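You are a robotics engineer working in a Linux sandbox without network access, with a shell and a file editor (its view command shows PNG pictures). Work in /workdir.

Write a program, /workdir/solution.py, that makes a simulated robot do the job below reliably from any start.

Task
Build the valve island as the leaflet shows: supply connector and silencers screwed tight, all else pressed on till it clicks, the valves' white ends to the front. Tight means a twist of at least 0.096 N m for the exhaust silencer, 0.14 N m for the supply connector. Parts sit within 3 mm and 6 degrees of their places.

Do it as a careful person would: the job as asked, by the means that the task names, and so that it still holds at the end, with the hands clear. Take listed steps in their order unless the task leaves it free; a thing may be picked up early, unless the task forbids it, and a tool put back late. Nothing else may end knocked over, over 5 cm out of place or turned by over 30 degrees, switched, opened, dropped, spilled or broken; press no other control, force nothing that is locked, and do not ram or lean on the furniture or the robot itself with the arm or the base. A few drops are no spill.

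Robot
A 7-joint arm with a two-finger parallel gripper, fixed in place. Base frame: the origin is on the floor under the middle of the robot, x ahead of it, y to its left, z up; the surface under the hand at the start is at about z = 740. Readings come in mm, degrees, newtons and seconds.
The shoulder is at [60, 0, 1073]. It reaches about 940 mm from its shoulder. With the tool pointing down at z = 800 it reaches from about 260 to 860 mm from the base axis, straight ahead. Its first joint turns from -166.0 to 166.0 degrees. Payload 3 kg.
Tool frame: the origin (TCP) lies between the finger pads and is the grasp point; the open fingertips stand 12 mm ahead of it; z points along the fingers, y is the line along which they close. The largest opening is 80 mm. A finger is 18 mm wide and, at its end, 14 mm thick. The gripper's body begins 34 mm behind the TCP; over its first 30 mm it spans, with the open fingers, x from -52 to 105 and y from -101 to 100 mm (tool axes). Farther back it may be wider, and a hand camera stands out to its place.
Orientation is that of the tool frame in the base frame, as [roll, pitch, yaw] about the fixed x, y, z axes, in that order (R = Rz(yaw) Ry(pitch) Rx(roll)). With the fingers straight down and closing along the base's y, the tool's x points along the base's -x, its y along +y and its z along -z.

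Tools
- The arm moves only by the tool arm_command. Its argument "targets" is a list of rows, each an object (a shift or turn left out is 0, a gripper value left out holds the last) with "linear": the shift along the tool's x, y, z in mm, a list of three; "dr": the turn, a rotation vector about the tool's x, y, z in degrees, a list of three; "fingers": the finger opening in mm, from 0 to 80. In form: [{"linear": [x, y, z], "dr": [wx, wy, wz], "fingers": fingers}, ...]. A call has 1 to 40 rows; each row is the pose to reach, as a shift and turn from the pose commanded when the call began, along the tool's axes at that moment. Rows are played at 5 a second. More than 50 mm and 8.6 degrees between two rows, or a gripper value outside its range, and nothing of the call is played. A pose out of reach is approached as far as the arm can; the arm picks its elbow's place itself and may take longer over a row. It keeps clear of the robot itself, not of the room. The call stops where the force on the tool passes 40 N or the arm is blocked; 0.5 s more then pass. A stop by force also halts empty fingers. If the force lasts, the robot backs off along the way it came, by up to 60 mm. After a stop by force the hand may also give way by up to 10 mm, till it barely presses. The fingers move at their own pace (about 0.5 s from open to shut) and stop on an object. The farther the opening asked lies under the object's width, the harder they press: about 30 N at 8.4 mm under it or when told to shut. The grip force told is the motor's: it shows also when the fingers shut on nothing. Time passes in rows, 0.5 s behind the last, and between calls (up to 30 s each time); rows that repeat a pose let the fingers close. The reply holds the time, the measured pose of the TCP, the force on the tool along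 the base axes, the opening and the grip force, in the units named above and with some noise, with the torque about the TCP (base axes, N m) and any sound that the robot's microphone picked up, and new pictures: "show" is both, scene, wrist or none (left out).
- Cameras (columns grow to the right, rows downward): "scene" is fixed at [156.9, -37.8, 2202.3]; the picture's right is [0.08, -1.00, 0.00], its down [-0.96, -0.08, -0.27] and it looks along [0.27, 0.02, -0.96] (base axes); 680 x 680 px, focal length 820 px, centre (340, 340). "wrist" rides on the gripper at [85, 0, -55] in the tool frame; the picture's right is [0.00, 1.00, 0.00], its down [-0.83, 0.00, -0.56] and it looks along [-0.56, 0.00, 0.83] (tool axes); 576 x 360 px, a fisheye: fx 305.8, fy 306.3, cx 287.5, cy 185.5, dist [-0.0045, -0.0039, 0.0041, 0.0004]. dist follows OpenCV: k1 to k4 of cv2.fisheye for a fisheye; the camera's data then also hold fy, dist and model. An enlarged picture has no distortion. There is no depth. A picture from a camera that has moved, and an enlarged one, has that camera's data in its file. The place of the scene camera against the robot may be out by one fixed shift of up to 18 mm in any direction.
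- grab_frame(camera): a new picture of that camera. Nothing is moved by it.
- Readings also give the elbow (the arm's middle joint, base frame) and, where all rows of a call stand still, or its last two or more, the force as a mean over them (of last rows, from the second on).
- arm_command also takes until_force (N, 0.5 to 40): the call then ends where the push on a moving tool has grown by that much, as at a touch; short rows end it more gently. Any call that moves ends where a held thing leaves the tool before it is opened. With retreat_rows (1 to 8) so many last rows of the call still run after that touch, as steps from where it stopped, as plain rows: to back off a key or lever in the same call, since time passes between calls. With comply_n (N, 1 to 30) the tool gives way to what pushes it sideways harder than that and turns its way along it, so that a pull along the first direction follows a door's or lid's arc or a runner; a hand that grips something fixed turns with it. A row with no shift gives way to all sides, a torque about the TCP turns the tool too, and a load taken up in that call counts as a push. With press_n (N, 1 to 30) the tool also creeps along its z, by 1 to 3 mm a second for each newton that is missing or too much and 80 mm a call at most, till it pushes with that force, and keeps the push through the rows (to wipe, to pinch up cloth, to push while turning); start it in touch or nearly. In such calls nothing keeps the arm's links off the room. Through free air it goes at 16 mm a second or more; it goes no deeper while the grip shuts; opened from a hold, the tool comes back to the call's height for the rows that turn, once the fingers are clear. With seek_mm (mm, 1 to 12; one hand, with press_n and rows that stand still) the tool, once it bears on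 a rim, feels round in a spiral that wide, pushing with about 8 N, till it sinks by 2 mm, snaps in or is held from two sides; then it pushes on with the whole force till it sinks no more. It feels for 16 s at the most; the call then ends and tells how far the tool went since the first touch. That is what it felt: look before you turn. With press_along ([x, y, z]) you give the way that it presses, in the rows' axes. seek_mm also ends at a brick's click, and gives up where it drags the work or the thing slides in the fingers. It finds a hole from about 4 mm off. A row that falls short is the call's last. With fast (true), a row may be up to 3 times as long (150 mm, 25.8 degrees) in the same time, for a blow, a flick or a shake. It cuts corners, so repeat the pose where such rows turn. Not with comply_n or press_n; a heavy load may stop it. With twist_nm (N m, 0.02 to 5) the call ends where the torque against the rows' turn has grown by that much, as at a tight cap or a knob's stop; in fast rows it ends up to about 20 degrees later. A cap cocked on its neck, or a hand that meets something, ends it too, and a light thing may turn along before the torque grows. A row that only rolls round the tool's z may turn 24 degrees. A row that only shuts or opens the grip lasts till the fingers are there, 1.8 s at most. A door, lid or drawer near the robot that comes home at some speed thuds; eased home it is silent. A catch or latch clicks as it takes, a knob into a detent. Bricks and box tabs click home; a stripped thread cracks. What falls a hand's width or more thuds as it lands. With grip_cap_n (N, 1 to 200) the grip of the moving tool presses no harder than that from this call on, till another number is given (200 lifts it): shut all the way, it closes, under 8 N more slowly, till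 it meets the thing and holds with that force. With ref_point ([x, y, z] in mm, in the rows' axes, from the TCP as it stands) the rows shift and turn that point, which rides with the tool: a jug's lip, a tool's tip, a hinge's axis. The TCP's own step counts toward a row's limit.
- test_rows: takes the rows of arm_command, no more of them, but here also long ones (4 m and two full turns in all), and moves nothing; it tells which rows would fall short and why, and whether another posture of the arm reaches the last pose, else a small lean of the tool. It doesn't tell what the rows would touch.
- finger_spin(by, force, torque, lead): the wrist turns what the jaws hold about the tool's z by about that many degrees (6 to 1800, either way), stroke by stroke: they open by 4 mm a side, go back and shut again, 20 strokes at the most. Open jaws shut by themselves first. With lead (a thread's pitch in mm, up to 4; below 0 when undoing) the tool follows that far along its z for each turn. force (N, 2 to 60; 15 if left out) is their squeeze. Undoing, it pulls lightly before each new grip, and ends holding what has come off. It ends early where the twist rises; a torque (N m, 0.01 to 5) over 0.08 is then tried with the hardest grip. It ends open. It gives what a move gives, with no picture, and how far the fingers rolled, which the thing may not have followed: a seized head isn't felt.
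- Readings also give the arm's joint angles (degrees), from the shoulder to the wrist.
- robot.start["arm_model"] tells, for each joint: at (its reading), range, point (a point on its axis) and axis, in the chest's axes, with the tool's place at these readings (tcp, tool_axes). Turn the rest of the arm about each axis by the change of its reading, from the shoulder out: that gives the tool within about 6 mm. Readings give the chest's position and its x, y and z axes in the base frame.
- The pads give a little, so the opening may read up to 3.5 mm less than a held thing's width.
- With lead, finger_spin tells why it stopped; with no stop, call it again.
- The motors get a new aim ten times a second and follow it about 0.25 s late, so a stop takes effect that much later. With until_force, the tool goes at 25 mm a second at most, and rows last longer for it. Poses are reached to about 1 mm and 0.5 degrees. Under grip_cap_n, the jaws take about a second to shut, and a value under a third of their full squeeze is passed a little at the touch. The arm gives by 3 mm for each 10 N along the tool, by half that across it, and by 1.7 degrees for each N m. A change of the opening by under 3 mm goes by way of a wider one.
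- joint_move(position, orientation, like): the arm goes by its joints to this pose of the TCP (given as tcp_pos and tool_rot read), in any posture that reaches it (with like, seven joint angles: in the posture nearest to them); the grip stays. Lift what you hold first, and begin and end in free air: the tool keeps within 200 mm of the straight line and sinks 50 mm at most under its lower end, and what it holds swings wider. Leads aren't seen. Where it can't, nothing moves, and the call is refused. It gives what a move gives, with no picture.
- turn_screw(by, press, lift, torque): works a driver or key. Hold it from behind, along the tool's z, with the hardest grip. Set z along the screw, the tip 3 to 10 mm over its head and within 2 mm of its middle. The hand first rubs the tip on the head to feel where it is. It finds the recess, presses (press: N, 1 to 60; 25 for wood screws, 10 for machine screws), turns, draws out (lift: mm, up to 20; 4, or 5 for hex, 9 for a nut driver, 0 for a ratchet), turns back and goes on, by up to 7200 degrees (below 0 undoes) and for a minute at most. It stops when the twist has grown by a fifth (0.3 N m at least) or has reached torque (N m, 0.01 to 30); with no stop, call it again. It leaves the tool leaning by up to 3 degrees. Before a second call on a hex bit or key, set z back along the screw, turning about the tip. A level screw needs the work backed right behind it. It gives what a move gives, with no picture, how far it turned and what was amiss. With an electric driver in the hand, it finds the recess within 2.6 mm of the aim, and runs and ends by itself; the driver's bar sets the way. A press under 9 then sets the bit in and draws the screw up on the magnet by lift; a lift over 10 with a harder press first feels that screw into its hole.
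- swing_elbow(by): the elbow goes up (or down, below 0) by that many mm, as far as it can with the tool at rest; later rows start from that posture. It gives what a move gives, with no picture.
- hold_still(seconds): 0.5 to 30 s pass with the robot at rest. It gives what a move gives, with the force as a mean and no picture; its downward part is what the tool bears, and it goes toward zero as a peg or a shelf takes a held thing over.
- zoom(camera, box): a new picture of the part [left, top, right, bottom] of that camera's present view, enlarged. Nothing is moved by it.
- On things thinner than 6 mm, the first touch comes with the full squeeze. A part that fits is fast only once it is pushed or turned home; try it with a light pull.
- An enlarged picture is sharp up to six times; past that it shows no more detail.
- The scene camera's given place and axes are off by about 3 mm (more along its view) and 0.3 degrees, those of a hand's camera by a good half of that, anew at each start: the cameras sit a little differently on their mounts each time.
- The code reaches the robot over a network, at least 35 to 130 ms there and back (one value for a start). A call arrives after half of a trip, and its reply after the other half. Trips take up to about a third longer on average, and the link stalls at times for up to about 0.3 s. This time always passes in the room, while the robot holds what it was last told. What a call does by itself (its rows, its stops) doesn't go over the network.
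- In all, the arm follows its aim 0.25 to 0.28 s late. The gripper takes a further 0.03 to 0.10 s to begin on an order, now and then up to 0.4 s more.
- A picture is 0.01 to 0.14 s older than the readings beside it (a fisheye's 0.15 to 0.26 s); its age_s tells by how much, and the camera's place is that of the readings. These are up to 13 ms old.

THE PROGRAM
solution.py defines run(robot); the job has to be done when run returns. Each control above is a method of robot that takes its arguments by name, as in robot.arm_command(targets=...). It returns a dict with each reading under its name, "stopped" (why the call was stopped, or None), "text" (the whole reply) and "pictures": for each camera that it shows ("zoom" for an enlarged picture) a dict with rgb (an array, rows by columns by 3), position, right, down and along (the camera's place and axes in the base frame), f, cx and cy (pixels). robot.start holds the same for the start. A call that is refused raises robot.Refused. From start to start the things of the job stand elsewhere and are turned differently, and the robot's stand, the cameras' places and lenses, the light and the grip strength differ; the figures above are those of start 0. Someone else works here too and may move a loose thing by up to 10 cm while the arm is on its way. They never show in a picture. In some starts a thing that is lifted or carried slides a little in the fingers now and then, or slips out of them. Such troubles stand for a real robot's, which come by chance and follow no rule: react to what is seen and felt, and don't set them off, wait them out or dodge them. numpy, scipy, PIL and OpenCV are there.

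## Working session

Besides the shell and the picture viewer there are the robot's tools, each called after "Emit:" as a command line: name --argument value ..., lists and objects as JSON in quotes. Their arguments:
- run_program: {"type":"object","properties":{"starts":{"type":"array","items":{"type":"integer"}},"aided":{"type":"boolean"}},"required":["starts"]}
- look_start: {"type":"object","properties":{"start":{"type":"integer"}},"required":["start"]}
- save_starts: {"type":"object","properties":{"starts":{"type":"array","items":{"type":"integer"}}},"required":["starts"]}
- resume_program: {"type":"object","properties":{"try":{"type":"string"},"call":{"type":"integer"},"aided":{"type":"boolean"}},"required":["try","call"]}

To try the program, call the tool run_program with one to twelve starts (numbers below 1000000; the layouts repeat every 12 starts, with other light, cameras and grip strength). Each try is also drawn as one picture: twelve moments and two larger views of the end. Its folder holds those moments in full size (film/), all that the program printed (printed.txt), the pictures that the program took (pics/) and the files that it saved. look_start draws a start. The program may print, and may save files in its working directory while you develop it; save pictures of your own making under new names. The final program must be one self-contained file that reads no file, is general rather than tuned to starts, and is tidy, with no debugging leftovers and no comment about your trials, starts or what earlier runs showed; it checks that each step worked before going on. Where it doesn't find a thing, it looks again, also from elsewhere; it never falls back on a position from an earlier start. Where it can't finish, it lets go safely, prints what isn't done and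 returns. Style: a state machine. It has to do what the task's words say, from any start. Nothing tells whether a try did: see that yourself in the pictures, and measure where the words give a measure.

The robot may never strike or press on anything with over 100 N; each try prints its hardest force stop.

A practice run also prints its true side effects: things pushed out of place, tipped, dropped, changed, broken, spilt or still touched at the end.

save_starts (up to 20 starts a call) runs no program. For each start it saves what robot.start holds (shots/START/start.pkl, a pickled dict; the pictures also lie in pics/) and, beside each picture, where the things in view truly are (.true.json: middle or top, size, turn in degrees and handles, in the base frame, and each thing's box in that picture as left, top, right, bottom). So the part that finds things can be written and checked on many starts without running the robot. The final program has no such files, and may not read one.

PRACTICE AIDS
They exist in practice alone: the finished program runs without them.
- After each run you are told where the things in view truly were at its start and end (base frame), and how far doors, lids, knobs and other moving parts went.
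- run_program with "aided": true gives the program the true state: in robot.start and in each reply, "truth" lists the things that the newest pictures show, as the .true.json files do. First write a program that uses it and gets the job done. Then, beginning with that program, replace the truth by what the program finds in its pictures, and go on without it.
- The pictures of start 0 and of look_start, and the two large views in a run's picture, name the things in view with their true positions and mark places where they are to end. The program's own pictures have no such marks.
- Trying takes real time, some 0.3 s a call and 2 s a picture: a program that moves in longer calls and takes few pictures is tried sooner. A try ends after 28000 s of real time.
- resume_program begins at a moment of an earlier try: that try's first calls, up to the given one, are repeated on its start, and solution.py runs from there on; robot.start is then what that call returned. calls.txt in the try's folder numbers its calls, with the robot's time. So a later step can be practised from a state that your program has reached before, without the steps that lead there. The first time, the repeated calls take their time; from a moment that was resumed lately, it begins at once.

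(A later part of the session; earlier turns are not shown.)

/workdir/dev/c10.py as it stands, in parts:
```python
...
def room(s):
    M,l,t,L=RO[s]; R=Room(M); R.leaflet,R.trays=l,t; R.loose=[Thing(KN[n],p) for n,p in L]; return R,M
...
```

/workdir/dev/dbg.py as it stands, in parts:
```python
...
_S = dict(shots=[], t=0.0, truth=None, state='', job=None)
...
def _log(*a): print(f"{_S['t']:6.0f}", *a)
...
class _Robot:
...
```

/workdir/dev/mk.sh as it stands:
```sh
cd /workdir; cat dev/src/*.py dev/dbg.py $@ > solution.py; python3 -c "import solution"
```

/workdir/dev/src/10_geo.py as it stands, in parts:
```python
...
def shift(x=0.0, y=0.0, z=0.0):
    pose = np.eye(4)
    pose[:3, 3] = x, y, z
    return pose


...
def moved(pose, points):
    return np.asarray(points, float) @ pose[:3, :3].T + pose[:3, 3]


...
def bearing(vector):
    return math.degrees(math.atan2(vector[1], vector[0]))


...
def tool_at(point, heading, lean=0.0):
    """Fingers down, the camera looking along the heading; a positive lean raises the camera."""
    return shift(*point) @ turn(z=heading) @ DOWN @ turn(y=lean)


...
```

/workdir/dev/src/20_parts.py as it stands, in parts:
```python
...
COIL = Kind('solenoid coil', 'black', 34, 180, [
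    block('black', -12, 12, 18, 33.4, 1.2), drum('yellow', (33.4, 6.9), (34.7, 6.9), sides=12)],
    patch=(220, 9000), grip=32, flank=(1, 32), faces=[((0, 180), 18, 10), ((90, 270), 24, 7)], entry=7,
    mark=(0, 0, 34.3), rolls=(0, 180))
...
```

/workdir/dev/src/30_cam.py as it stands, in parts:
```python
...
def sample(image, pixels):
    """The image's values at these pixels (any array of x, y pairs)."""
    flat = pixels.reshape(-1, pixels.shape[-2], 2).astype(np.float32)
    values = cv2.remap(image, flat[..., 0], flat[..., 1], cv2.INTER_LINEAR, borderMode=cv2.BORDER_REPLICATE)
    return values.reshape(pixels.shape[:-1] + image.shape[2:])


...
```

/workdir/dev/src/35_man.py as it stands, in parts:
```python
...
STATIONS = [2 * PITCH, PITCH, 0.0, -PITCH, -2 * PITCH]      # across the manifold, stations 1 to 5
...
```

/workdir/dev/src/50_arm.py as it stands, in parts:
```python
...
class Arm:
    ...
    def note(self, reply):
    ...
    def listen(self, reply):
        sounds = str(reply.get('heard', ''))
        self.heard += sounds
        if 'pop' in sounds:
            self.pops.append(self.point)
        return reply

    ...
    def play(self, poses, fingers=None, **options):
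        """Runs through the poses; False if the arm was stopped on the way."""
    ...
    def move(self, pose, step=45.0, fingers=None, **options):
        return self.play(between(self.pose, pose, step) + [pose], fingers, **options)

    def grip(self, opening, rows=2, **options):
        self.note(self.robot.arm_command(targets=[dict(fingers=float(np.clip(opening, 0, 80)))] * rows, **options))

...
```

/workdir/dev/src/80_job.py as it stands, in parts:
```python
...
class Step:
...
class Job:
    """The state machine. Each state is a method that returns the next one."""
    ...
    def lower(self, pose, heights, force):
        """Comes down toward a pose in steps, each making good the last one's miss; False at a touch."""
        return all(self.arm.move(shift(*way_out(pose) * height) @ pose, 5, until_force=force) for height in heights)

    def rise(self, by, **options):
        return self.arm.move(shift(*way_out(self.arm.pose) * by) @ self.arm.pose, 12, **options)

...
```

Emit:
run_program --starts '[74,80,87,84,86,91]' --aided true

```text
start 74: the program ran to its end; ended at 940 s after 577 calls; force stops 0; side effects: none; picture: runs/025_start74/film.png
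truly, at the start (base frame, mm): double valve middle [226.0, 767.0, 764.0], turned 168.0 degrees; single valve middle [60.0, 772.0, 756.0], turned -81.0 degrees; blanking cover middle [387.0, 633.0, 749.0], turned -35.0 degrees; single valve middle [301.0, 680.0, 761.0], turned -47.0 degrees; double valve middle [273.0, 711.0, 764.0], turned 133.0 degrees; solenoid coil middle [149.0, 704.0, 757.0], turned 133.0 degrees; hose fitting middle [572.0, 211.0, 755.0], turned 99.0 degrees; solenoid coil middle [217.0, 608.0, 757.0], turned -55.0 degrees; hose fitting middle [785.0, 339.0, 755.0], turned -100.0 degrees; solenoid coil middle [510.0, 578.0, 757.0], turned -28.0 degrees; hose fitting middle [668.0, 435.0, 755.0], turned -164.0 degrees; solenoid coil middle [414.0, 364.0, 757.0], turned 142.0 degrees; hose fitting middle [849.0, 257.0, 755.0], turned 56.0 degrees; exhaust silencer middle [672.0, 336.0, 771.0], turned -45.0 degrees; exhaust silencer middle [715.0, 294.0, 771.0], turned -45.0 degrees; supply connector middle [757.0, 251.0, 768.0], turned -45.0 degrees
truly, at the end (base frame, mm): double valve middle [226.0, 767.0, 764.0], turned 168.0 degrees; single valve middle [60.0, 772.0, 756.0], turned -81.0 degrees; blanking cover middle [387.0, 633.0, 749.0], turned -35.0 degrees; single valve middle [301.0, 680.0, 761.0], turned -47.0 degrees; double valve middle [273.0, 711.0, 764.0], turned 133.0 degrees; solenoid coil middle [149.0, 704.0, 757.0], turned 133.0 degrees; hose fitting middle [572.0, 211.0, 755.0], turned 99.0 degrees; solenoid coil middle [217.0, 608.0, 757.0], turned -55.0 degrees; hose fitting middle [785.0, 339.0, 755.0], turned -100.0 degrees; solenoid coil middle [544.0, 482.0, 787.0], turned -45.0 degrees; hose fitting middle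 [668.0, 435.0, 755.0], turned -164.0 degrees; solenoid coil middle [568.0, 458.0, 787.0], turned 135.0 degrees; hose fitting middle [849.0, 257.0, 755.0], turned 56.0 degrees; exhaust silencer middle [672.0, 336.0, 771.0], turned -45.0 degrees; exhaust silencer middle [715.0, 294.0, 771.0], turned -45.0 degrees; supply connector middle [757.0, 251.0, 768.0], turned -45.0 degrees
2
   136 VAR 13 - - A - - |  net 2
   136 VAR 14 - popsnap A pop - | P4/12 - z-0.1 - F-0 up - | P5/12 snap z0.1 - F1 up - net 2
   136 VAR 15 - - A - - |  net 2
   136 VAR 16 - - A - - |  net 2
   136 VAR 17 popsnap popsnap A - pop | P4/12 snap z0.1 - F1 up - net 2
   136 VAR 18 - popsnap B pop,pop - | P4/12 snap z0.3 - F0 up - | P5/12 snap z0.1 - F2 up - net 2
   136 VAR 19 - popsnap B pop - | P4/12 snap z0.0 - F1 up - net 2
   136 VAR 20 - popsnap A pop - | P4/12 snap z0.2 - F1 up - net 2
   136 VAR 21 popsnap popsnap B pop,pop - | P4/12 snap z0.0 - F1 up - | P5/12 snap z0.2 - F1 up - net 2
   136 VAR 22 - popsnap A pop - | P4/12 snap z0.2 - F1 up - net 2
   136 VAR 23 - popsnap A pop - | P4/12 snap z0.1 - F1 up - net 2
   136 VAR 24 pop snap B pop - | P4/12 snap z0.1 - F1 up - net 2
   136 VAR 25 pop snap A pop - | P4/12 snap z0.2 - F-1 up - net 2
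   136 VAR 26 - - A - - |  net 2
   136 VAR 27 - popsnap A pop - | P4/12 snap z-0.1 - F0 up - net 2
   136 VAR 28 - popsnap B pop - | P4/12 snap z0.0 - F1 up - net 2
   136 VAR 29 - popsnap B pop - | P4/12 snap z0.0 - F-0 up - net 2

start 80: the program ran to its end; ended at 1006 s after 594 calls; force stops 0; side effects: none; picture: runs/025_start80/film.png
truly, at the start (base frame, mm): double valve middle [196.0, 545.0, 764.0], turned -77.0 degrees; single valve middle [194.0, 592.0, 763.0], turned -10.0 degrees; blanking cover middle [628.0, 441.0, 749.0], turned -175.0 degrees; single valve middle [231.0, 438.0, 761.0], turned 41.0 degrees; double valve middle [205.0, 504.0, 764.0], turned 103.0 degrees; solenoid coil middle [63.0, 577.0, 757.0], turned 105.0 degrees; hose fitting middle [672.0, 106.0, 755.0], turned -119.0 degrees; solenoid coil middle [166.0, 678.0, 757.0], turned -170.0 degrees; hose fitting middle [719.0, 104.0, 755.0], turned -80.0 degrees; solenoid coil middle [528.0, 563.0, 757.0], turned -120.0 degrees; hose fitting middle [461.0, 128.0, 755.0], turned 45.0 degrees; solenoid coil middle [395.0, 330.0, 757.0], turned 28.0 degrees; hose fitting middle [565.0, 203.0, 755.0], turned 7.0 degrees; exhaust silencer middle [716.0, 325.0, 771.0], turned -44.0 degrees; exhaust silencer middle [760.0, 283.0, 771.0], turned -44.0 degrees; supply connector middle [803.0, 242.0, 768.0], turned -44.0 degrees
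truly, at the end (base frame, mm): double valve middle [196.0, 545.0, 764.0], turned -77.0 degrees; single valve middle [194.0, 592.0, 763.0], turned -10.0 degrees; blanking cover middle [628.0, 441.0, 749.0], turned -175.0 degrees; single valve middle [231.0, 438.0, 761.0], turned 41.0 degrees; double valve middle [205.0, 504.0, 764.0], turned 103.0 degrees; solenoid coil middle [63.0, 577.0, 757.0], turned 105.0 degrees; solenoid coil middle [166.0, 678.0, 757.0], turned -170.0 degrees; solenoid coil middle [544.0, 412.0, 787.0], turned 135.0 degrees; hose fitting middle [461.0, 128.0, 755.0], turned 45.0 degrees; solenoid coil middle [568.0, 388.0, 787.0], turned -45.0 degrees; hose fitting middle [565.0, 203.0, 755.0], turned 7.0 degrees; leaflet middle [707.0, 583.0, 873.0], turned -49.0 degrees; fittings tray middle [742.0, 264.0, 749.0], turned -44.0 degrees; valve tray middle [237.0, 511.0, 744.0], turned -77.0 degrees
  180 VAR 14 - popsnap B pop - | P4/12 snap z0.2 - F2 up - net 2
   180 VAR 15 - popsnap B pop,pop - | P4/12 snap z0.1 - F3 up - | P5/12 snap z0.0 - F1 up - net 2
   180 VAR 16 - popsnap A - - |  net 2
   180 VAR 17 - - A - - |  net 2
   180 VAR 18 - popsnap A pop - | P4/12 snap z0.2 - F1 up - net 2
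   180 VAR 19 popsnap popsnap B pop,pop - | P4/12 snap z0.1 - F1 up - | P5/12 snap z0.1 - F0 up - net 2
   180 VAR 20 - popsnap B pop,pop - | P4/12 snap z0.1 - F2 up - | P5/12 snap z0.2 - F1 up - net 2
   180 VAR 21 - popsnap B pop - | P4/12 snap z0.1 - F2 up - net 2
   180 VAR 22 - popsnap A pop - | P4/12 snap z0.1 - F1 up - net 2
   180 VAR 23 - popsnap A pop - | P4/12 snap z0.2 - F2 up - net 2
   180 VAR 24 - popsnap A pop - | P4/12 snap z0.1 - F2 up - net 2
   180 VAR 25 - popsnap B pop - | P4/12 snap z0.1 - F1 up - net 2
   180 VAR 26 pop snap A pop - | P4/12 snap z0.0 - F2 up - net 2
   180 VAR 27 - popsnap B pop - | P4/12 snap z0.1 - F1 up - net 2
   180 VAR 28 - popsnap B pop - | P4/12 snap z0.1 - F3 up - net 2
   180 VAR 29 - popsnap A pop - | P4/12 snap z0.0 - F1 up - net 2

start 87: the program ran to its end; ended at 1041 s after 609 calls; force stops 0; side effects: none; picture: runs/025_start87/film.png
truly, at the start (base frame, mm): double valve middle [249.0, 706.0, 764.0], turned -45.0 degrees; single valve middle [208.0, 746.0, 761.0], turned 135.0 degrees; blanking cover middle [289.0, 483.0, 749.0], turned 145.0 degrees; single valve middle [308.0, 647.0, 761.0], turned -45.0 degrees; double valve middle [279.0, 677.0, 764.0], turned 135.0 degrees; solenoid coil middle [604.0, 608.0, 757.0], turned 34.0 degrees; hose fitting middle [639.0, 182.0, 755.0], turned 75.0 degrees; solenoid coil middle [532.0, 651.0, 757.0], turned -174.0 degrees; hose fitting middle [770.0, 333.0, 755.0], turned -156.0 degrees; solenoid coil middle [355.0, 334.0, 757.0], turned -61.0 degrees; hose fitting middle [434.0, 373.0, 755.0], turned 31.0 degrees; solenoid coil middle [464.0, 627.0, 757.0], turned 24.0 degrees; hose fitting middle [775.0, 58.0, 755.0],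 turned -59.0 degrees; exhaust silencer middle [708.0, 301.0, 771.0], turned -45.0 degrees; exhaust silencer middle [750.0, 258.0, 771.0], turned -45.0 degrees; supply connector middle [793.0, 216.0, 768.0], turned -45.0 degrees
truly, at the end (base frame, mm): double valve middle [249.0, 706.0, 764.0], turned -45.0 degrees; single valve middle [208.0, 746.0, 761.0], turned 135.0 degrees; blanking cover middle [289.0, 483.0, 749.0], turned 145.0 degrees; single valve middle [308.0, 647.0, 761.0], turned -45.0 degrees; double valve middle [279.0, 677.0, 764.0], turned 135.0 degrees; solenoid coil middle [580.0, 447.0, 787.0], turned -44.0 degrees; hose fitting middle [639.0, 182.0, 755.0], turned 75.0 degrees; solenoid coil middle [604.0, 423.0, 787.0], turned 135.0 degrees; hose fitting middle [770.0, 333.0, 755.0], turned -156.0 degrees; solenoid coil middle [355.0, 334.0, 757.0], turned -61.0 degrees; hose fitting middle [434.0, 373.0, 755.0], turned 31.0 degrees; solenoid coil middle [464.0, 627.0, 757.0], turned 24.0 degrees; hose fitting middle [775.0, 58.0, 755.0], turned -59.0 degrees; exhaust silencer middle [708.0, 301.0, 771.0], turned -45.0 degrees; exhaust silencer middle [750.0, 258.0, 771.0], turned -45.0 degrees; supply connector middle [793.0, 216.0, 768.0], turned -45.0 degrees
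 15 - popsnap A pop - | P4/12 snap z0.1 - F0 up - net 2
   174 VAR 16 - popsnap A pop - | P4/12 snap z0.3 - F1 up - net 2
   174 VAR 17 - popsnap A pop - | P4/12 snap z0.3 - F0 up - net 2
   174 VAR 18 - popsnap B pop - | P4/12 snap z0.1 - F2 up - net 2
   174 VAR 19 - popsnap B pop - | P4/12 - z0.1 - F0 up - | P5/12 - z0.2 - F1 up - | ODD [40.2, -34.3, 16.8] t0 y-45.0 [40.2, -68.2, 16.8] t0 y135.0 | P4/12h snap z0.2 - F13 up - net 2
   174 VAR 20 - - A - - |  net 2
   174 VAR 21 - popsnap A pop - | P4/12 snap z0.3 - F1 up - net 2
   174 VAR 22 - popsnap B pop - | P4/12 snap z0.1 - F1 up - net 2
   174 VAR 23 - popsnap A pop - | P4/12 snap z0.4 - F0 up - net 2
   174 VAR 24 - popsnap B pop,pop - | P4/12 snap z0.2 - F0 up - | P5/12 snap z0.2 - F1 up - net 2
   174 VAR 25 - popsnap A pop - | P4/12 snap z0.3 - F1 up - net 2
   174 VAR 26 pop snap B pop - | P4/12 snap z0.3 - F2 up - net 2
   174 VAR 27 - popsnap A pop - | P4/12 snap z0.3 - F1 up - net 2
   174 VAR 28 - popsnap A pop - | P4/12 snap z0.3 - F1 up - net 2
   174 VAR 29 - popsnap A pop - | P4/12 snap z0.2 - F2 up - net 2

start 84: the program ran to its end; ended at 890 s after 543 calls; force stops 0; side effects: none; picture: runs/025_start84/film.png
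truly, at the start (base frame, mm): double valve middle [569.0, 340.0, 764.0], turned -90.0 degrees; single valve middle [569.0, 382.0, 761.0], turned 90.0 degrees; blanking cover middle [635.0, 501.0, 749.0], turned -101.0 degrees; single valve middle [569.0, 256.0, 761.0], turned -90.0 degrees; double valve middle [569.0, 298.0, 764.0], turned 90.0 degrees; solenoid coil middle [790.0, 355.0, 757.0], turned -60.0 degrees; hose fitting middle [735.0, -387.0, 755.0], turned 63.0 degrees; solenoid coil middle [514.0, 96.0, 757.0], turned 28.0 degrees; hose fitting middle [706.0, -323.0, 755.0], turned -131.0 degrees; solenoid coil middle [477.0, 160.0, 757.0], turned -6.0 degrees; hose fitting middle [736.0, -262.0, 755.0], turned -33.0 degrees; solenoid coil middle [484.0, -84.0, 757.0], turned -1.0 degrees; hose fitting middle [686.0, -31.0, 755.0], turned 142.0 degrees; exhaust silencer middle [555.0, -221.0, 771.0], turned -70.0 degrees; exhaust silencer middle [576.0, -277.0, 771.0], turned -70.0 degrees; supply connector middle [611.0, -485.0, 760.0], turned -3.0 degrees
truly, at the end (base frame, mm): double valve middle [569.0, 340.0, 764.0], turned -90.0 degrees; single valve middle [569.0, 382.0, 761.0], turned 90.0 degrees; blanking cover middle [635.0, 501.0, 749.0], turned -101.0 degrees; single valve middle [569.0, 256.0, 761.0], turned -90.0 degrees; double valve middle [569.0, 298.0, 764.0], turned 90.0 degrees; solenoid coil middle [790.0, 355.0, 757.0], turned -60.0 degrees; hose fitting middle [735.0, -387.0, 755.0], turned 63.0 degrees; solenoid coil middle [514.0, 96.0, 757.0], turned 28.0 degrees; hose fitting middle [706.0, -323.0, 755.0], turned -131.0 degrees; solenoid coil middle [626.0, -78.0, 787.0], turned -90.0 degrees; hose fitting middle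 [736.0, -262.0, 755.0], turned -33.0 degrees; solenoid coil middle [626.0, -44.0, 787.0], turned -90.0 degrees; hose fitting middle [686.0, -31.0, 755.0], turned 142.0 degrees; exhaust silencer middle [555.0, -221.0, 771.0], turned -70.0 degrees; supply connector middle [611.0, -485.0, 760.0], turned -3.0 degrees; leaflet middle [880.0, 3.0, 873.0], turned -86.0 degrees
 up - net 2
   158 VAR 12 popsnap popsnap A pop - | P4/12 snap z0.1 - F-0 up - net 2
   158 VAR 13 - - B popsnap - |  net 2
   158 VAR 14 - popsnap B pop,pop - | P4/12 snap z0.2 - F2 up - | P5/12 snap z0.2 - F1 up - net 2
   158 VAR 15 - popsnap A pop - | P4/12 snap z0.2 - F2 up - net 2
   158 VAR 16 - popsnap A pop - | P4/12 snap z0.2 - F0 up - net 2
   158 VAR 17 pop snap A - - |  net 2
   158 VAR 18 - - B - - |  net 2
   158 VAR 19 - popsnap B pop - | P4/12 snap z0.0 - F1 up - net 2
   158 VAR 20 popsnap popsnap A pop - | P4/12 snap z-0.1 - F0 up - net 2
   158 VAR 21 popsnap popsnap B pop - | P4/12 snap z0.3 - F1 up - net 2
   158 VAR 22 - - A - - |  net 2
   158 VAR 23 - - B - - |  net 2
   158 VAR 24 pop snap A pop - | P4/12 snap z0.1 - F2 up - net 2
   158 VAR 25 - - A - - |  net 2
   158 VAR 26 - popsnap A pop - | P4/12 snap z0.0 - F0 up - net 2
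   158 VAR 27 - popsnap A pop - | P4/12 snap z-0.1 - F2 up - net 2
   158 VAR 28 - popsnap A pop pop | P4/12 snap z0.2 - F-1 up - | P5/12 snap z0.0 - F2 up - net 2
   158 VAR 29 - popsnap A pop - | P4/12 snap z0.0 - F0 up - net 2

start 86: the program ran to its end; ended at 832 s after 511 calls; force stops 0; side effects: none; picture: runs/025_start86/film.png
truly, at the start (base frame, mm): double valve middle [226.0, 767.0, 764.0], turned 168.0 degrees; single valve middle [60.0, 772.0, 756.0], turned -81.0 degrees; blanking cover middle [387.0, 633.0, 749.0], turned -35.0 degrees; single valve middle [301.0, 680.0, 761.0], turned -47.0 degrees; double valve middle [273.0, 711.0, 764.0], turned 133.0 degrees; solenoid coil middle [149.0, 704.0, 757.0], turned 133.0 degrees; hose fitting middle [572.0, 211.0, 755.0], turned 98.0 degrees; solenoid coil middle [218.0, 608.0, 757.0], turned -55.0 degrees; hose fitting middle [785.0, 339.0, 755.0], turned -100.0 degrees; solenoid coil middle [510.0, 578.0, 757.0], turned -28.0 degrees; hose fitting middle [668.0, 435.0, 755.0], turned -164.0 degrees; solenoid coil middle [414.0, 364.0, 757.0], turned 142.0 degrees; hose fitting middle [849.0, 257.0, 755.0], turned 56.0 degrees; exhaust silencer middle [672.0, 336.0, 771.0], turned -45.0 degrees; exhaust silencer middle [715.0, 293.0, 771.0], turned -45.0 degrees; supply connector middle [757.0, 251.0, 768.0], turned -45.0 degrees
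truly, at the end (base frame, mm): double valve middle [226.0, 767.0, 764.0], turned 168.0 degrees; single valve middle [60.0, 772.0, 756.0], turned -81.0 degrees; blanking cover middle [387.0, 633.0, 749.0], turned -35.0 degrees; single valve middle [301.0, 680.0, 761.0], turned -47.0 degrees; double valve middle [273.0, 711.0, 764.0], turned 133.0 degrees; solenoid coil middle [149.0, 704.0, 757.0], turned 133.0 degrees; hose fitting middle [572.0, 211.0, 755.0], turned 98.0 degrees; solenoid coil middle [218.0, 608.0, 757.0], turned -55.0 degrees; hose fitting middle [785.0, 339.0, 755.0], turned -100.0 degrees; solenoid coil middle [544.0, 482.0, 787.0], turned -45.0 degrees; hose fitting middle [668.0, 435.0, 755.0], turned -164.0 degrees; solenoid coil middle [569.0, 458.0, 787.0], turned 135.0 degrees; hose fitting middle [849.0, 257.0, 755.0], turned 56.0 degrees; exhaust silencer middle [672.0, 336.0, 771.0], turned -45.0 degrees; exhaust silencer middle [715.0, 293.0, 771.0], turned -45.0 degrees; supply connector middle [757.0, 251.0, 768.0], turned -45.0 degrees
 snap z0.3 - F0 up - net 2
   145 VAR 12 - - A - - |  net 2
   145 VAR 13 - popsnap B pop - | P4/12 snap z0.2 - F1 up - net 2
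   145 VAR 14 popsnap popsnap A pop - | P4/12 snap z0.2 - F0 up - net 2
   145 VAR 15 popsnap popsnap A pop,pop - | P4/12 snap z0.3 - F-0 up - | P5/12 snap z-0.1 - F1 up - net 2
   145 VAR 16 - popsnap B pop - | P4/12 snap z0.3 - F1 up - net 2
   145 VAR 17 - - A - - |  net 2
   145 VAR 18 - popsnap A - pop | P4/12 snap z0.2 - F1 up - net 2
   145 VAR 19 - popsnap B - - |  net 2
   145 VAR 20 - popsnap A pop - | P4/12 snap z0.2 - F1 up - net 2
   145 VAR 21 - - A - - |  net 2
   145 VAR 22 pop - B pop - | P4/12 snap z0.2 - F1 up - | P5/12 snap z0.5 - F2 up - net 2
   145 VAR 23 - - A - - |  net 2
   145 VAR 24 - - A - - |  net 2
   145 VAR 25 - - B - - |  net 2
   145 VAR 26 - popsnap A pop - | P4/12 snap z0.3 - F1 up - net 2
   145 VAR 27 popsnap popsnap A pop - | P4/12 snap z0.2 - F1 up - net 2
   145 VAR 28 - popsnap A pop - | P4/12 snap z0.2 - F2 up - net 2
   145 VAR 29 - popsnap A pop pop | P4/12 snap z0.4 - F1 up - | P5/12 snap z0.2 - F2 up - net 2

start 91: the program ran to its end; ended at 959 s after 569 calls; force stops 0; side effects: none; picture: runs/025_start91/film.png
truly, at the start (base frame, mm): double valve middle [237.0, 685.0, 764.0], turned -48.0 degrees; single valve middle [209.0, 717.0, 761.0], turned 132.0 degrees; blanking cover middle [334.0, 673.0, 754.0], turned -162.0 degrees; single valve middle [402.0, 400.0, 756.0], turned -31.0 degrees; double valve middle [265.0, 654.0, 764.0], turned 132.0 degrees; solenoid coil middle [330.0, 827.0, 757.0], turned 69.0 degrees; hose fitting middle [825.0, 78.0, 755.0], turned 19.0 degrees; solenoid coil middle [171.0, 489.0, 757.0], turned -134.0 degrees; hose fitting middle [437.0, 440.0, 755.0], turned 51.0 degrees; solenoid coil middle [482.0, 643.0, 757.0], turned 107.0 degrees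; hose fitting middle [790.0, 258.0, 755.0], turned -174.0 degrees; solenoid coil middle [242.0, 488.0, 757.0], turned 150.0 degrees; hose fitting middle [682.0, 448.0, 755.0], turned 163.0 degrees; exhaust silencer middle [658.0, 262.0, 771.0], turned -47.0 degrees; exhaust silencer middle [699.0, 218.0, 771.0], turned -47.0 degrees; supply connector middle [787.0, 55.0, 752.0], turned -176.0 degrees
truly, at the end (base frame, mm): double valve middle [237.0, 685.0, 764.0], turned -48.0 degrees; single valve middle [209.0, 717.0, 761.0], turned 132.0 degrees; blanking cover middle [334.0, 673.0, 754.0], turned -162.0 degrees; single valve middle [402.0, 400.0, 756.0], turned -31.0 degrees; double valve middle [265.0, 654.0, 764.0], turned 132.0 degrees; solenoid coil middle [330.0, 827.0, 757.0], turned 69.0 degrees; hose fitting middle [825.0, 78.0, 755.0], turned 19.0 degrees; solenoid coil middle [171.0, 489.0, 757.0], turned -134.0 degrees; hose fitting middle [437.0, 440.0, 755.0], turned 51.0 degrees; solenoid coil middle [580.0, 447.0, 787.0], turned 135.0 degrees; hose fitting middle [790.0, 258.0, 755.0], turned -174.0 degrees; solenoid coil middle [604.0, 423.0, 787.0], turned 135.0 degrees; hose fitting middle [682.0, 448.0, 755.0], turned 163.0 degrees; exhaust silencer middle [658.0, 262.0, 771.0], turned -47.0 degrees; exhaust silencer middle [699.0, 218.0, 771.0], turned -47.0 degrees; supply connector middle [787.0, 55.0, 752.0], turned -176.0 degrees
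 - - B - - |  net 2
   174 VAR 15 - popsnap B pop,pop - | P4/12 snap z0.4 - F1 up - | P5/12 snap z0.1 - F1 up - net 2
   174 VAR 16 - popsnap A pop - | P4/12 snap z0.3 - F2 up - net 2
   174 VAR 17 - - B pop - | P4/12 - z0.3 - F1 up - | P5/12 snap z0.3 - F0 up - net 2
   174 VAR 18 - - A - - |  net 2
   174 VAR 19 - popsnap A pop - | P4/12 snap z0.3 - F1 up - net 2
   174 VAR 20 - popsnap A pop - | P4/12 snap z0.3 - F1 up - net 2
   174 VAR 21 - popsnap A pop - | P4/12 snap z0.3 - F0 up - net 2
   174 VAR 22 - popsnap A pop - | P4/12 - z0.3 - F1 up - | P5/12 - z0.1 - F0 up - | ODD [40.1, -34.5, 16.8] t0 y135.0 [40.2, -68.4, 16.8] t0 y135.0 | P4/25 snap z0.1 - F3 up - net 2
   174 VAR 23 - popsnap A pop - | P4/12 snap z0.2 - F1 up - net 2
   174 VAR 24 - popsnap B pop - | P4/12 snap z0.2 - F0 up - net 2
   174 VAR 25 - popsnap A pop - | P4/12 snap z0.2 - F0 up - net 2
   174 VAR 26 popsnap popsnap B pop - | P4/12 snap z0.2 - F1 up - net 2
   174 VAR 27 popsnap popsnap B - - |  net 2
   174 VAR 28 - popsnap B pop - | P4/12 snap z0.1 - F1 up - net 2
   174 VAR 29 - - A - - |  net 2
```

```bash
cd /workdir; grep -h -E "ODD|STUCK" runs/025_*/printed.txt | cut -c8-260; echo; grep -h "VAR [0-9]" runs/025_*/printed.txt | awk '$5 ~ /snap/ {print $6, $7, $8}' | sort | uniq -c; grep -h "VAR [0-9]" runs/025_*/printed.txt | grep -c "P4/12 snap"; grep -h "VAR [0-9]" runs/025_*/printed.txt | grep -E "P[45]/[0-9a-z]* [a-z,]*pop|up pop"; echo; grep -E "next_step.*===|snap|pop|thud" runs/018_start80/printed.txt | awk '{ if ($0 ~ /===/) {printf "\n%s %s %s %s %s %s %s: ", $1,$4,$8,$9,$11,$12,$13} else {split($0,a,"|"); printf "%s", a[3]} }' | head -40
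```

```text
VAR 3 popsnap popsnap A pop - | P4/12 - z0.2 - F0 up - | P5/12 - z0.1 - F1 up - | ODD [40.2, -34.3, 16.8] t0 y-45.0 [40.2, -68.2, 16.8] t0 y135.0 | P4/12 snap z0.3 - F0 up - net 2
VAR 19 - popsnap B pop - | P4/12 - z0.1 - F0 up - | P5/12 - z0.2 - F1 up - | ODD [40.2, -34.3, 16.8] t0 y-45.0 [40.2, -68.2, 16.8] t0 y135.0 | P4/12h snap z0.2 - F13 up - net 2
VAR 22 - popsnap A pop - | P4/12 - z0.3 - F1 up - | P5/12 - z0.1 - F0 up - | ODD [40.1, -34.5, 16.8] t0 y135.0 [40.2, -68.4, 16.8] t0 y135.0 | P4/25 snap z0.1 - F3 up - net 2

      2 A - -
      2 A - pop
     88 A pop -
      3 A pop pop
      1 A pop,pop -
      3 B - -
     32 B pop -
     10 B pop,pop -
136


49 examine supply connector supply port try: 
84 examine supply connector supply port try: 
116 examine supply connector supply port try: 
133 examine supply connector supply port try: 
326 examine exhaust silencer rear exhaust port: 
473 examine exhaust silencer front exhaust port: 
501 examine exhaust silencer front exhaust port: 
648 examine blanking cover 3 try 1: 
686 examine blanking cover 3 try 2: 
694 examine blanking cover 3 try 3: 
701 examine blanking cover 3 try 4: 
709 examine blanking cover 3 try 5: 
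734 examine blanking cover 3 try 6: 
747 examine blanking cover 3 try 7: 
753 examine blanking cover 3 try 8: 
776 examine blanking cover 3 try 9: 
794 examine blanking cover 3 try 10: 
814 examine blanking cover 3 try 11: 
827 examine blanking cover 3 try 12: 
833 examine blanking cover 3 try 13: 
840 examine blanking cover 3 try 14: 
848 examine blanking cover 3 try 15: 
857 examine blanking cover 3 try 16: 
865 examine blanking cover 3 try 17: 
887 examine blanking cover 3 try 18: 
910 examine blanking cover 3 try 19: 
970 examine single valve 2 try 1: 
994 examine single valve 2 try 2:  snap 
1027 examine single valve 4 try 1:  snap 
1058 examine double valve 1 try 1:  snap 
1090 examine double valve 5 try 1:  snap 
1124 examine solenoid coil 1 try 1: 
1180 examine solenoid coil 1 try 3: 
1220 examine solenoid coil 1 try 4: 
1252 examine solenoid coil 1 try 5:  snap 
1288 examine solenoid coil 2 try 1: 
1320 examine solenoid coil 2 try 2: 
1357 examine solenoid coil 2 try 3: 
1438 examine solenoid coil 2 try 5: 
```

```bash
cd /workdir; cat runs/01[6-9]_*/printed.txt runs/02[0-2]_*/printed.txt | grep '> fing' | awk -F'|' '{print $1 "|" $2}' | sed 's/^ *[0-9]* *> fing//' | sort | uniq -c | sort -rn | head; grep -h VAR runs/022_*/printed.txt | cut -c8-230 | head -42
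```

```text
    362  {'by': 360, 'force': 15, 'torque': 0.14, 'lead': 1.5} |  
    179  {'by': 360, 'force': 15, 'torque': 0.2, 'lead': 1.5} |  
     97  {'by': 360, 'force': 15, 'torque': 0.14, 'lead': 1.5} | the twist at the wrist rose to the torque asked for 
     45  {'by': 360, 'force': 15, 'torque': 0.2, 'lead': 1.5} | the twist at the wrist rose to the torque asked for 
VAR supply connector yaw0 7.0
VAR  high spin [1.0 the twist at the wrist r ] yaw 2.0
VAR  off gap 22.6 F 31.5 4:-0.16 7:-0.22 10:-0.20 13:-0.18 16:-0.15 19:-0.15 22:-0.06 25:-0.10 28:-0.04 31:-0.00 34:-0.02 37:0.00 40:-0.02 43:-0.02
VAR exhaust silencer yaw0 -81.0
VAR  high spin [29.0 the twist at the wrist r ] yaw -89.0
VAR  low spin [10.0 the twist at the wrist r ] yaw -90.0
VAR  low on gap 17.3 F 32.5 -90:0.30 -90:0.33 -90:0.30 -90:0.33 -90:0.23 -90:0.20 -90:0.18 -90:0.14
VAR  off gap 18.3 F 32.2 -87:-0.13 -84:-0.16 -81:-0.15 -78:-0.14 -75:-0.13 -72:-0.09 -69:-0.05 -66:-0.06 -63:-0.01 -60:0.00 -57:-0.02 -54:-0.00 -51:-0.02 -48:-0.02
VAR exhaust silencer yaw0 -73.0
VAR  high spin [120.0  ] yaw -77.0
VAR  low spin [20.0 the twist at the wrist r ] yaw -77.0
VAR  low on gap 17.8 F 32.3 -77:0.36 -77:0.36 -77:0.25 -77:0.27 -77:0.21 -77:0.15 -77:0.10 -77:0.07
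VAR  off gap 17.9 F 32.0 -74:-0.18 -71:-0.09 -68:-0.14 -65:-0.11 -61:-0.10 -58:-0.08 -55:-0.06 -51:-0.05 -48:0.02 -44:0.02 -41:-0.02 -38:0.00 -35:-0.00 -31:-0.01
VAR supply connector yaw0 110.0
VAR  high spin [1.0 the twist at the wrist r ] yaw 104.0
VAR  off gap 23.0 F 26.2 105:-0.23 109:-0.23 111:-0.22 114:-0.18 117:-0.15 121:-0.12 123:-0.11 126:-0.07 129:-0.05 133:-0.01 136:-0.03 138:0.00 141:0.00 145:-0.04
VAR exhaust silencer yaw0 -44.0
VAR  high spin [120.0  ] yaw -45.0
VAR  low spin [120.0  ] yaw -45.0
VAR  low on gap 17.9 F 25.6 -45:0.02 -45:0.05 -45:0.02 -45:0.04 -45:0.18 -45:0.18 -45:0.20 -45:0.22
VAR  off gap 17.5 F 25.9 -45:-0.04 -45:-0.08 -45:-0.06 -45:-0.10 -44:-0.11 -42:-0.13 -40:-0.11 -37:-0.13 -34:-0.11 -31:-0.09 -28:-0.11 -25:-0.07 -22:-0.05 -19:-0.02
VAR exhaust silencer yaw0 170.0
VAR  high spin [120.0  ] yaw 166.0
VAR  low spin [120.0  ] yaw 166.0
VAR  low on gap 18.7 F 25.4 166:0.01 166:0.01 166:-0.01 166:0.00 166:0.09 166:0.19 166:0.18 166:0.15
VAR  off gap 17.5 F 25.8 166:-0.05 166:-0.08 166:-0.06 167:-0.12 169:-0.07 171:-0.12 174:-0.08 177:-0.08 180:-0.10 -177:-0.09 -174:-0.07 -171:-0.05 -168:-0.03 -165:-0.01
VAR supply connector yaw0 -70.0
VAR  high spin [1.0 the twist at the wrist r ] yaw -75.0
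VAR  off gap 23.1 F 36.6 -73:-0.21 -70:-0.23 -67:-0.13 -64:-0.14 -62:-0.13 -58:-0.11 -56:-0.09 -52:-0.05 -49:-0.01 -46:-0.04 -43:-0.02 -41:-0.01 -37:-0.01 -34:-0.03
VAR exhaust silencer yaw0 -41.0
VAR  high spin [22.0 the twist at the wrist r ] yaw -39.0
VAR  low spin [102.0 the twist at the wrist r ] yaw -44.0
VAR  low on gap 17.3 F 36.1 -44:0.35 -44:0.34 -44:0.30 -44:0.35 -44:0.27 -44:0.21 -44:0.13 -44:0.18
VAR  off gap 18.2 F 36.1 -41:-0.18 -38:-0.13 -35:-0.11 -32:-0.13 -29:-0.09 -26:-0.08 -23:-0.05 -20:-0.03 -17:-0.02 -14:0.00 -10:-0.01 -7:-0.02 -5:-0.01 -1:0.00
VAR exhaust silencer yaw0 -41.0
VAR  high spin [19.0 the twist at the wrist r ] yaw -42.0
VAR  low spin [1.0 the twist at the wrist r ] yaw -44.0
VAR  low on gap 18.0 F 35.8 -44:0.32 -44:0.28 -44:0.22 -44:0.17 -44:0.12 -44:0.08 -44:0.06 -44:0.08
VAR  off gap 17.5 F 36.3 -42:-0.14 -39:-0.15 -36:-0.14 -33:-0.10 -30:-0.11 -27:-0.11 -24:-0.06 -21:-0.07 -17:-0.04 -14:-0.00 -11:0.00 -8:-0.03 -4:-0.01 -1:-0.03
```

```bash
cd /workdir; cat > dev/e17.py <<'EOF'

def run(robot):
    import random
    j = Job(_Robot(robot)); _S['job'] = j; R = robot; arm = j.arm
    j.steps = [Step(COIL, f'station {n}', (40, STATIONS[n - 1], 0)) for n in (4, 5)]
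    COIL.faces = COIL.faces[:1]; Job.TRIES = 6
    random.seed(str(robot.start['tcp_pos']) + str(robot.start['wrist_force']))
    j.inspect = lambda: None
    net = [0]; listen = arm.listen
    def count(reply):
        h = str(reply.get('heard', '')); net[0] += h.count('snap') - h.count('pop'); return listen(reply)
    arm.listen = count
    try:
        j.run()
        arm.robot = robot
        M = j.room.manifold; H = bearing(M[:3, 0])
        tops = {n: tool_at(moved(M, [40, STATIONS[n - 1], 46]), H + 90) for n in (4, 5)}
        def heard():
            h = arm.heard; arm.heard = ''; return h.replace(' ', '') or '-'
        def press(n):
            top = tops[n]
            arm.move(shift(z=25) @ top, 20, fingers=0); j.lower(top, (8,), 4); arm.move(shift(z=-12) @ top, 1.2, until_force=12)
            if net[0] < 2: arm.play([arm.pose] * 6, press_n=14)
            j.rise(25); return f"P{n} {heard()}"
        def rows(*gaps, **k): arm.note(R.arm_command(targets=[dict(fingers=g) for g in gaps], **k))
        heard(); order = []
        for i in range(32):
            order = order or random.sample('ACEFGHIJ', 8); var = order.pop()
            own = tool_at(moved(M, [40, -68, 36.5 if var in 'IJ' else 32]), H)
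            arm.move(shift(z=40) @ own, 20, fingers=15.5); arm.move(shift(z=24) @ own, 20, fingers=19.4)
            if not j.lower(own, (18, 8, 0), 7):
                j.rise(30); j.lower(own, (20, 17, 8, 0), 7)
            arm.grip(0, 3); a = heard()
            base = arm.pose
            arm.move(shift(z=8) @ base, 4); arm.move(shift(random.gauss(0, .3), random.gauss(0, .3), -4) @ base, 1.2, until_force=12); b = heard()
            if arm.force[2] > 2: j.rise(0.2 * arm.force[2])
            g0, n0 = arm.gap, net[0]
            if var == 'C': rows(0, 0, 0, 0, grip_cap_n=3); rows(19.7, 19.7, 19.7)
            elif var == 'E': rows(14, 14, 14); rows(19.7, 19.7, 19.7)
            elif var == 'F': rows(18.8, 18.8, 18.8)
            elif var == 'G': rows(14, 14, 14); rows(18.8, 18.8, 18.8)
            elif var in 'HJ': rows(8, 12, 14, 15, 16, 16.7, 17.4, 18, 18.6, 19.2, 19.2)
            else: rows(19.7, 19.7, 19.7)
            g1 = arm.gap; c = heard(); j.rise(35); d = heard(); out = []
            if var == 'C': rows(30, grip_cap_n=200)
            for n in (4, 5, 4, 5, 4, 5):
                if net[0] < 2: out.append(press(n))
            _log('VAR', i, a, b, n0, var, c, d, g0, g1, '|', ' | '.join(out), 'net', net[0])
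            if net[0] != 2: _log('VAR STUCK'); net[0] = 2
    finally:
        print('\n' * 3 + ' ' * 1400 + 'end')
EOF
sh dev/mk.sh dev/e17.py
```

```text
(no output)
```

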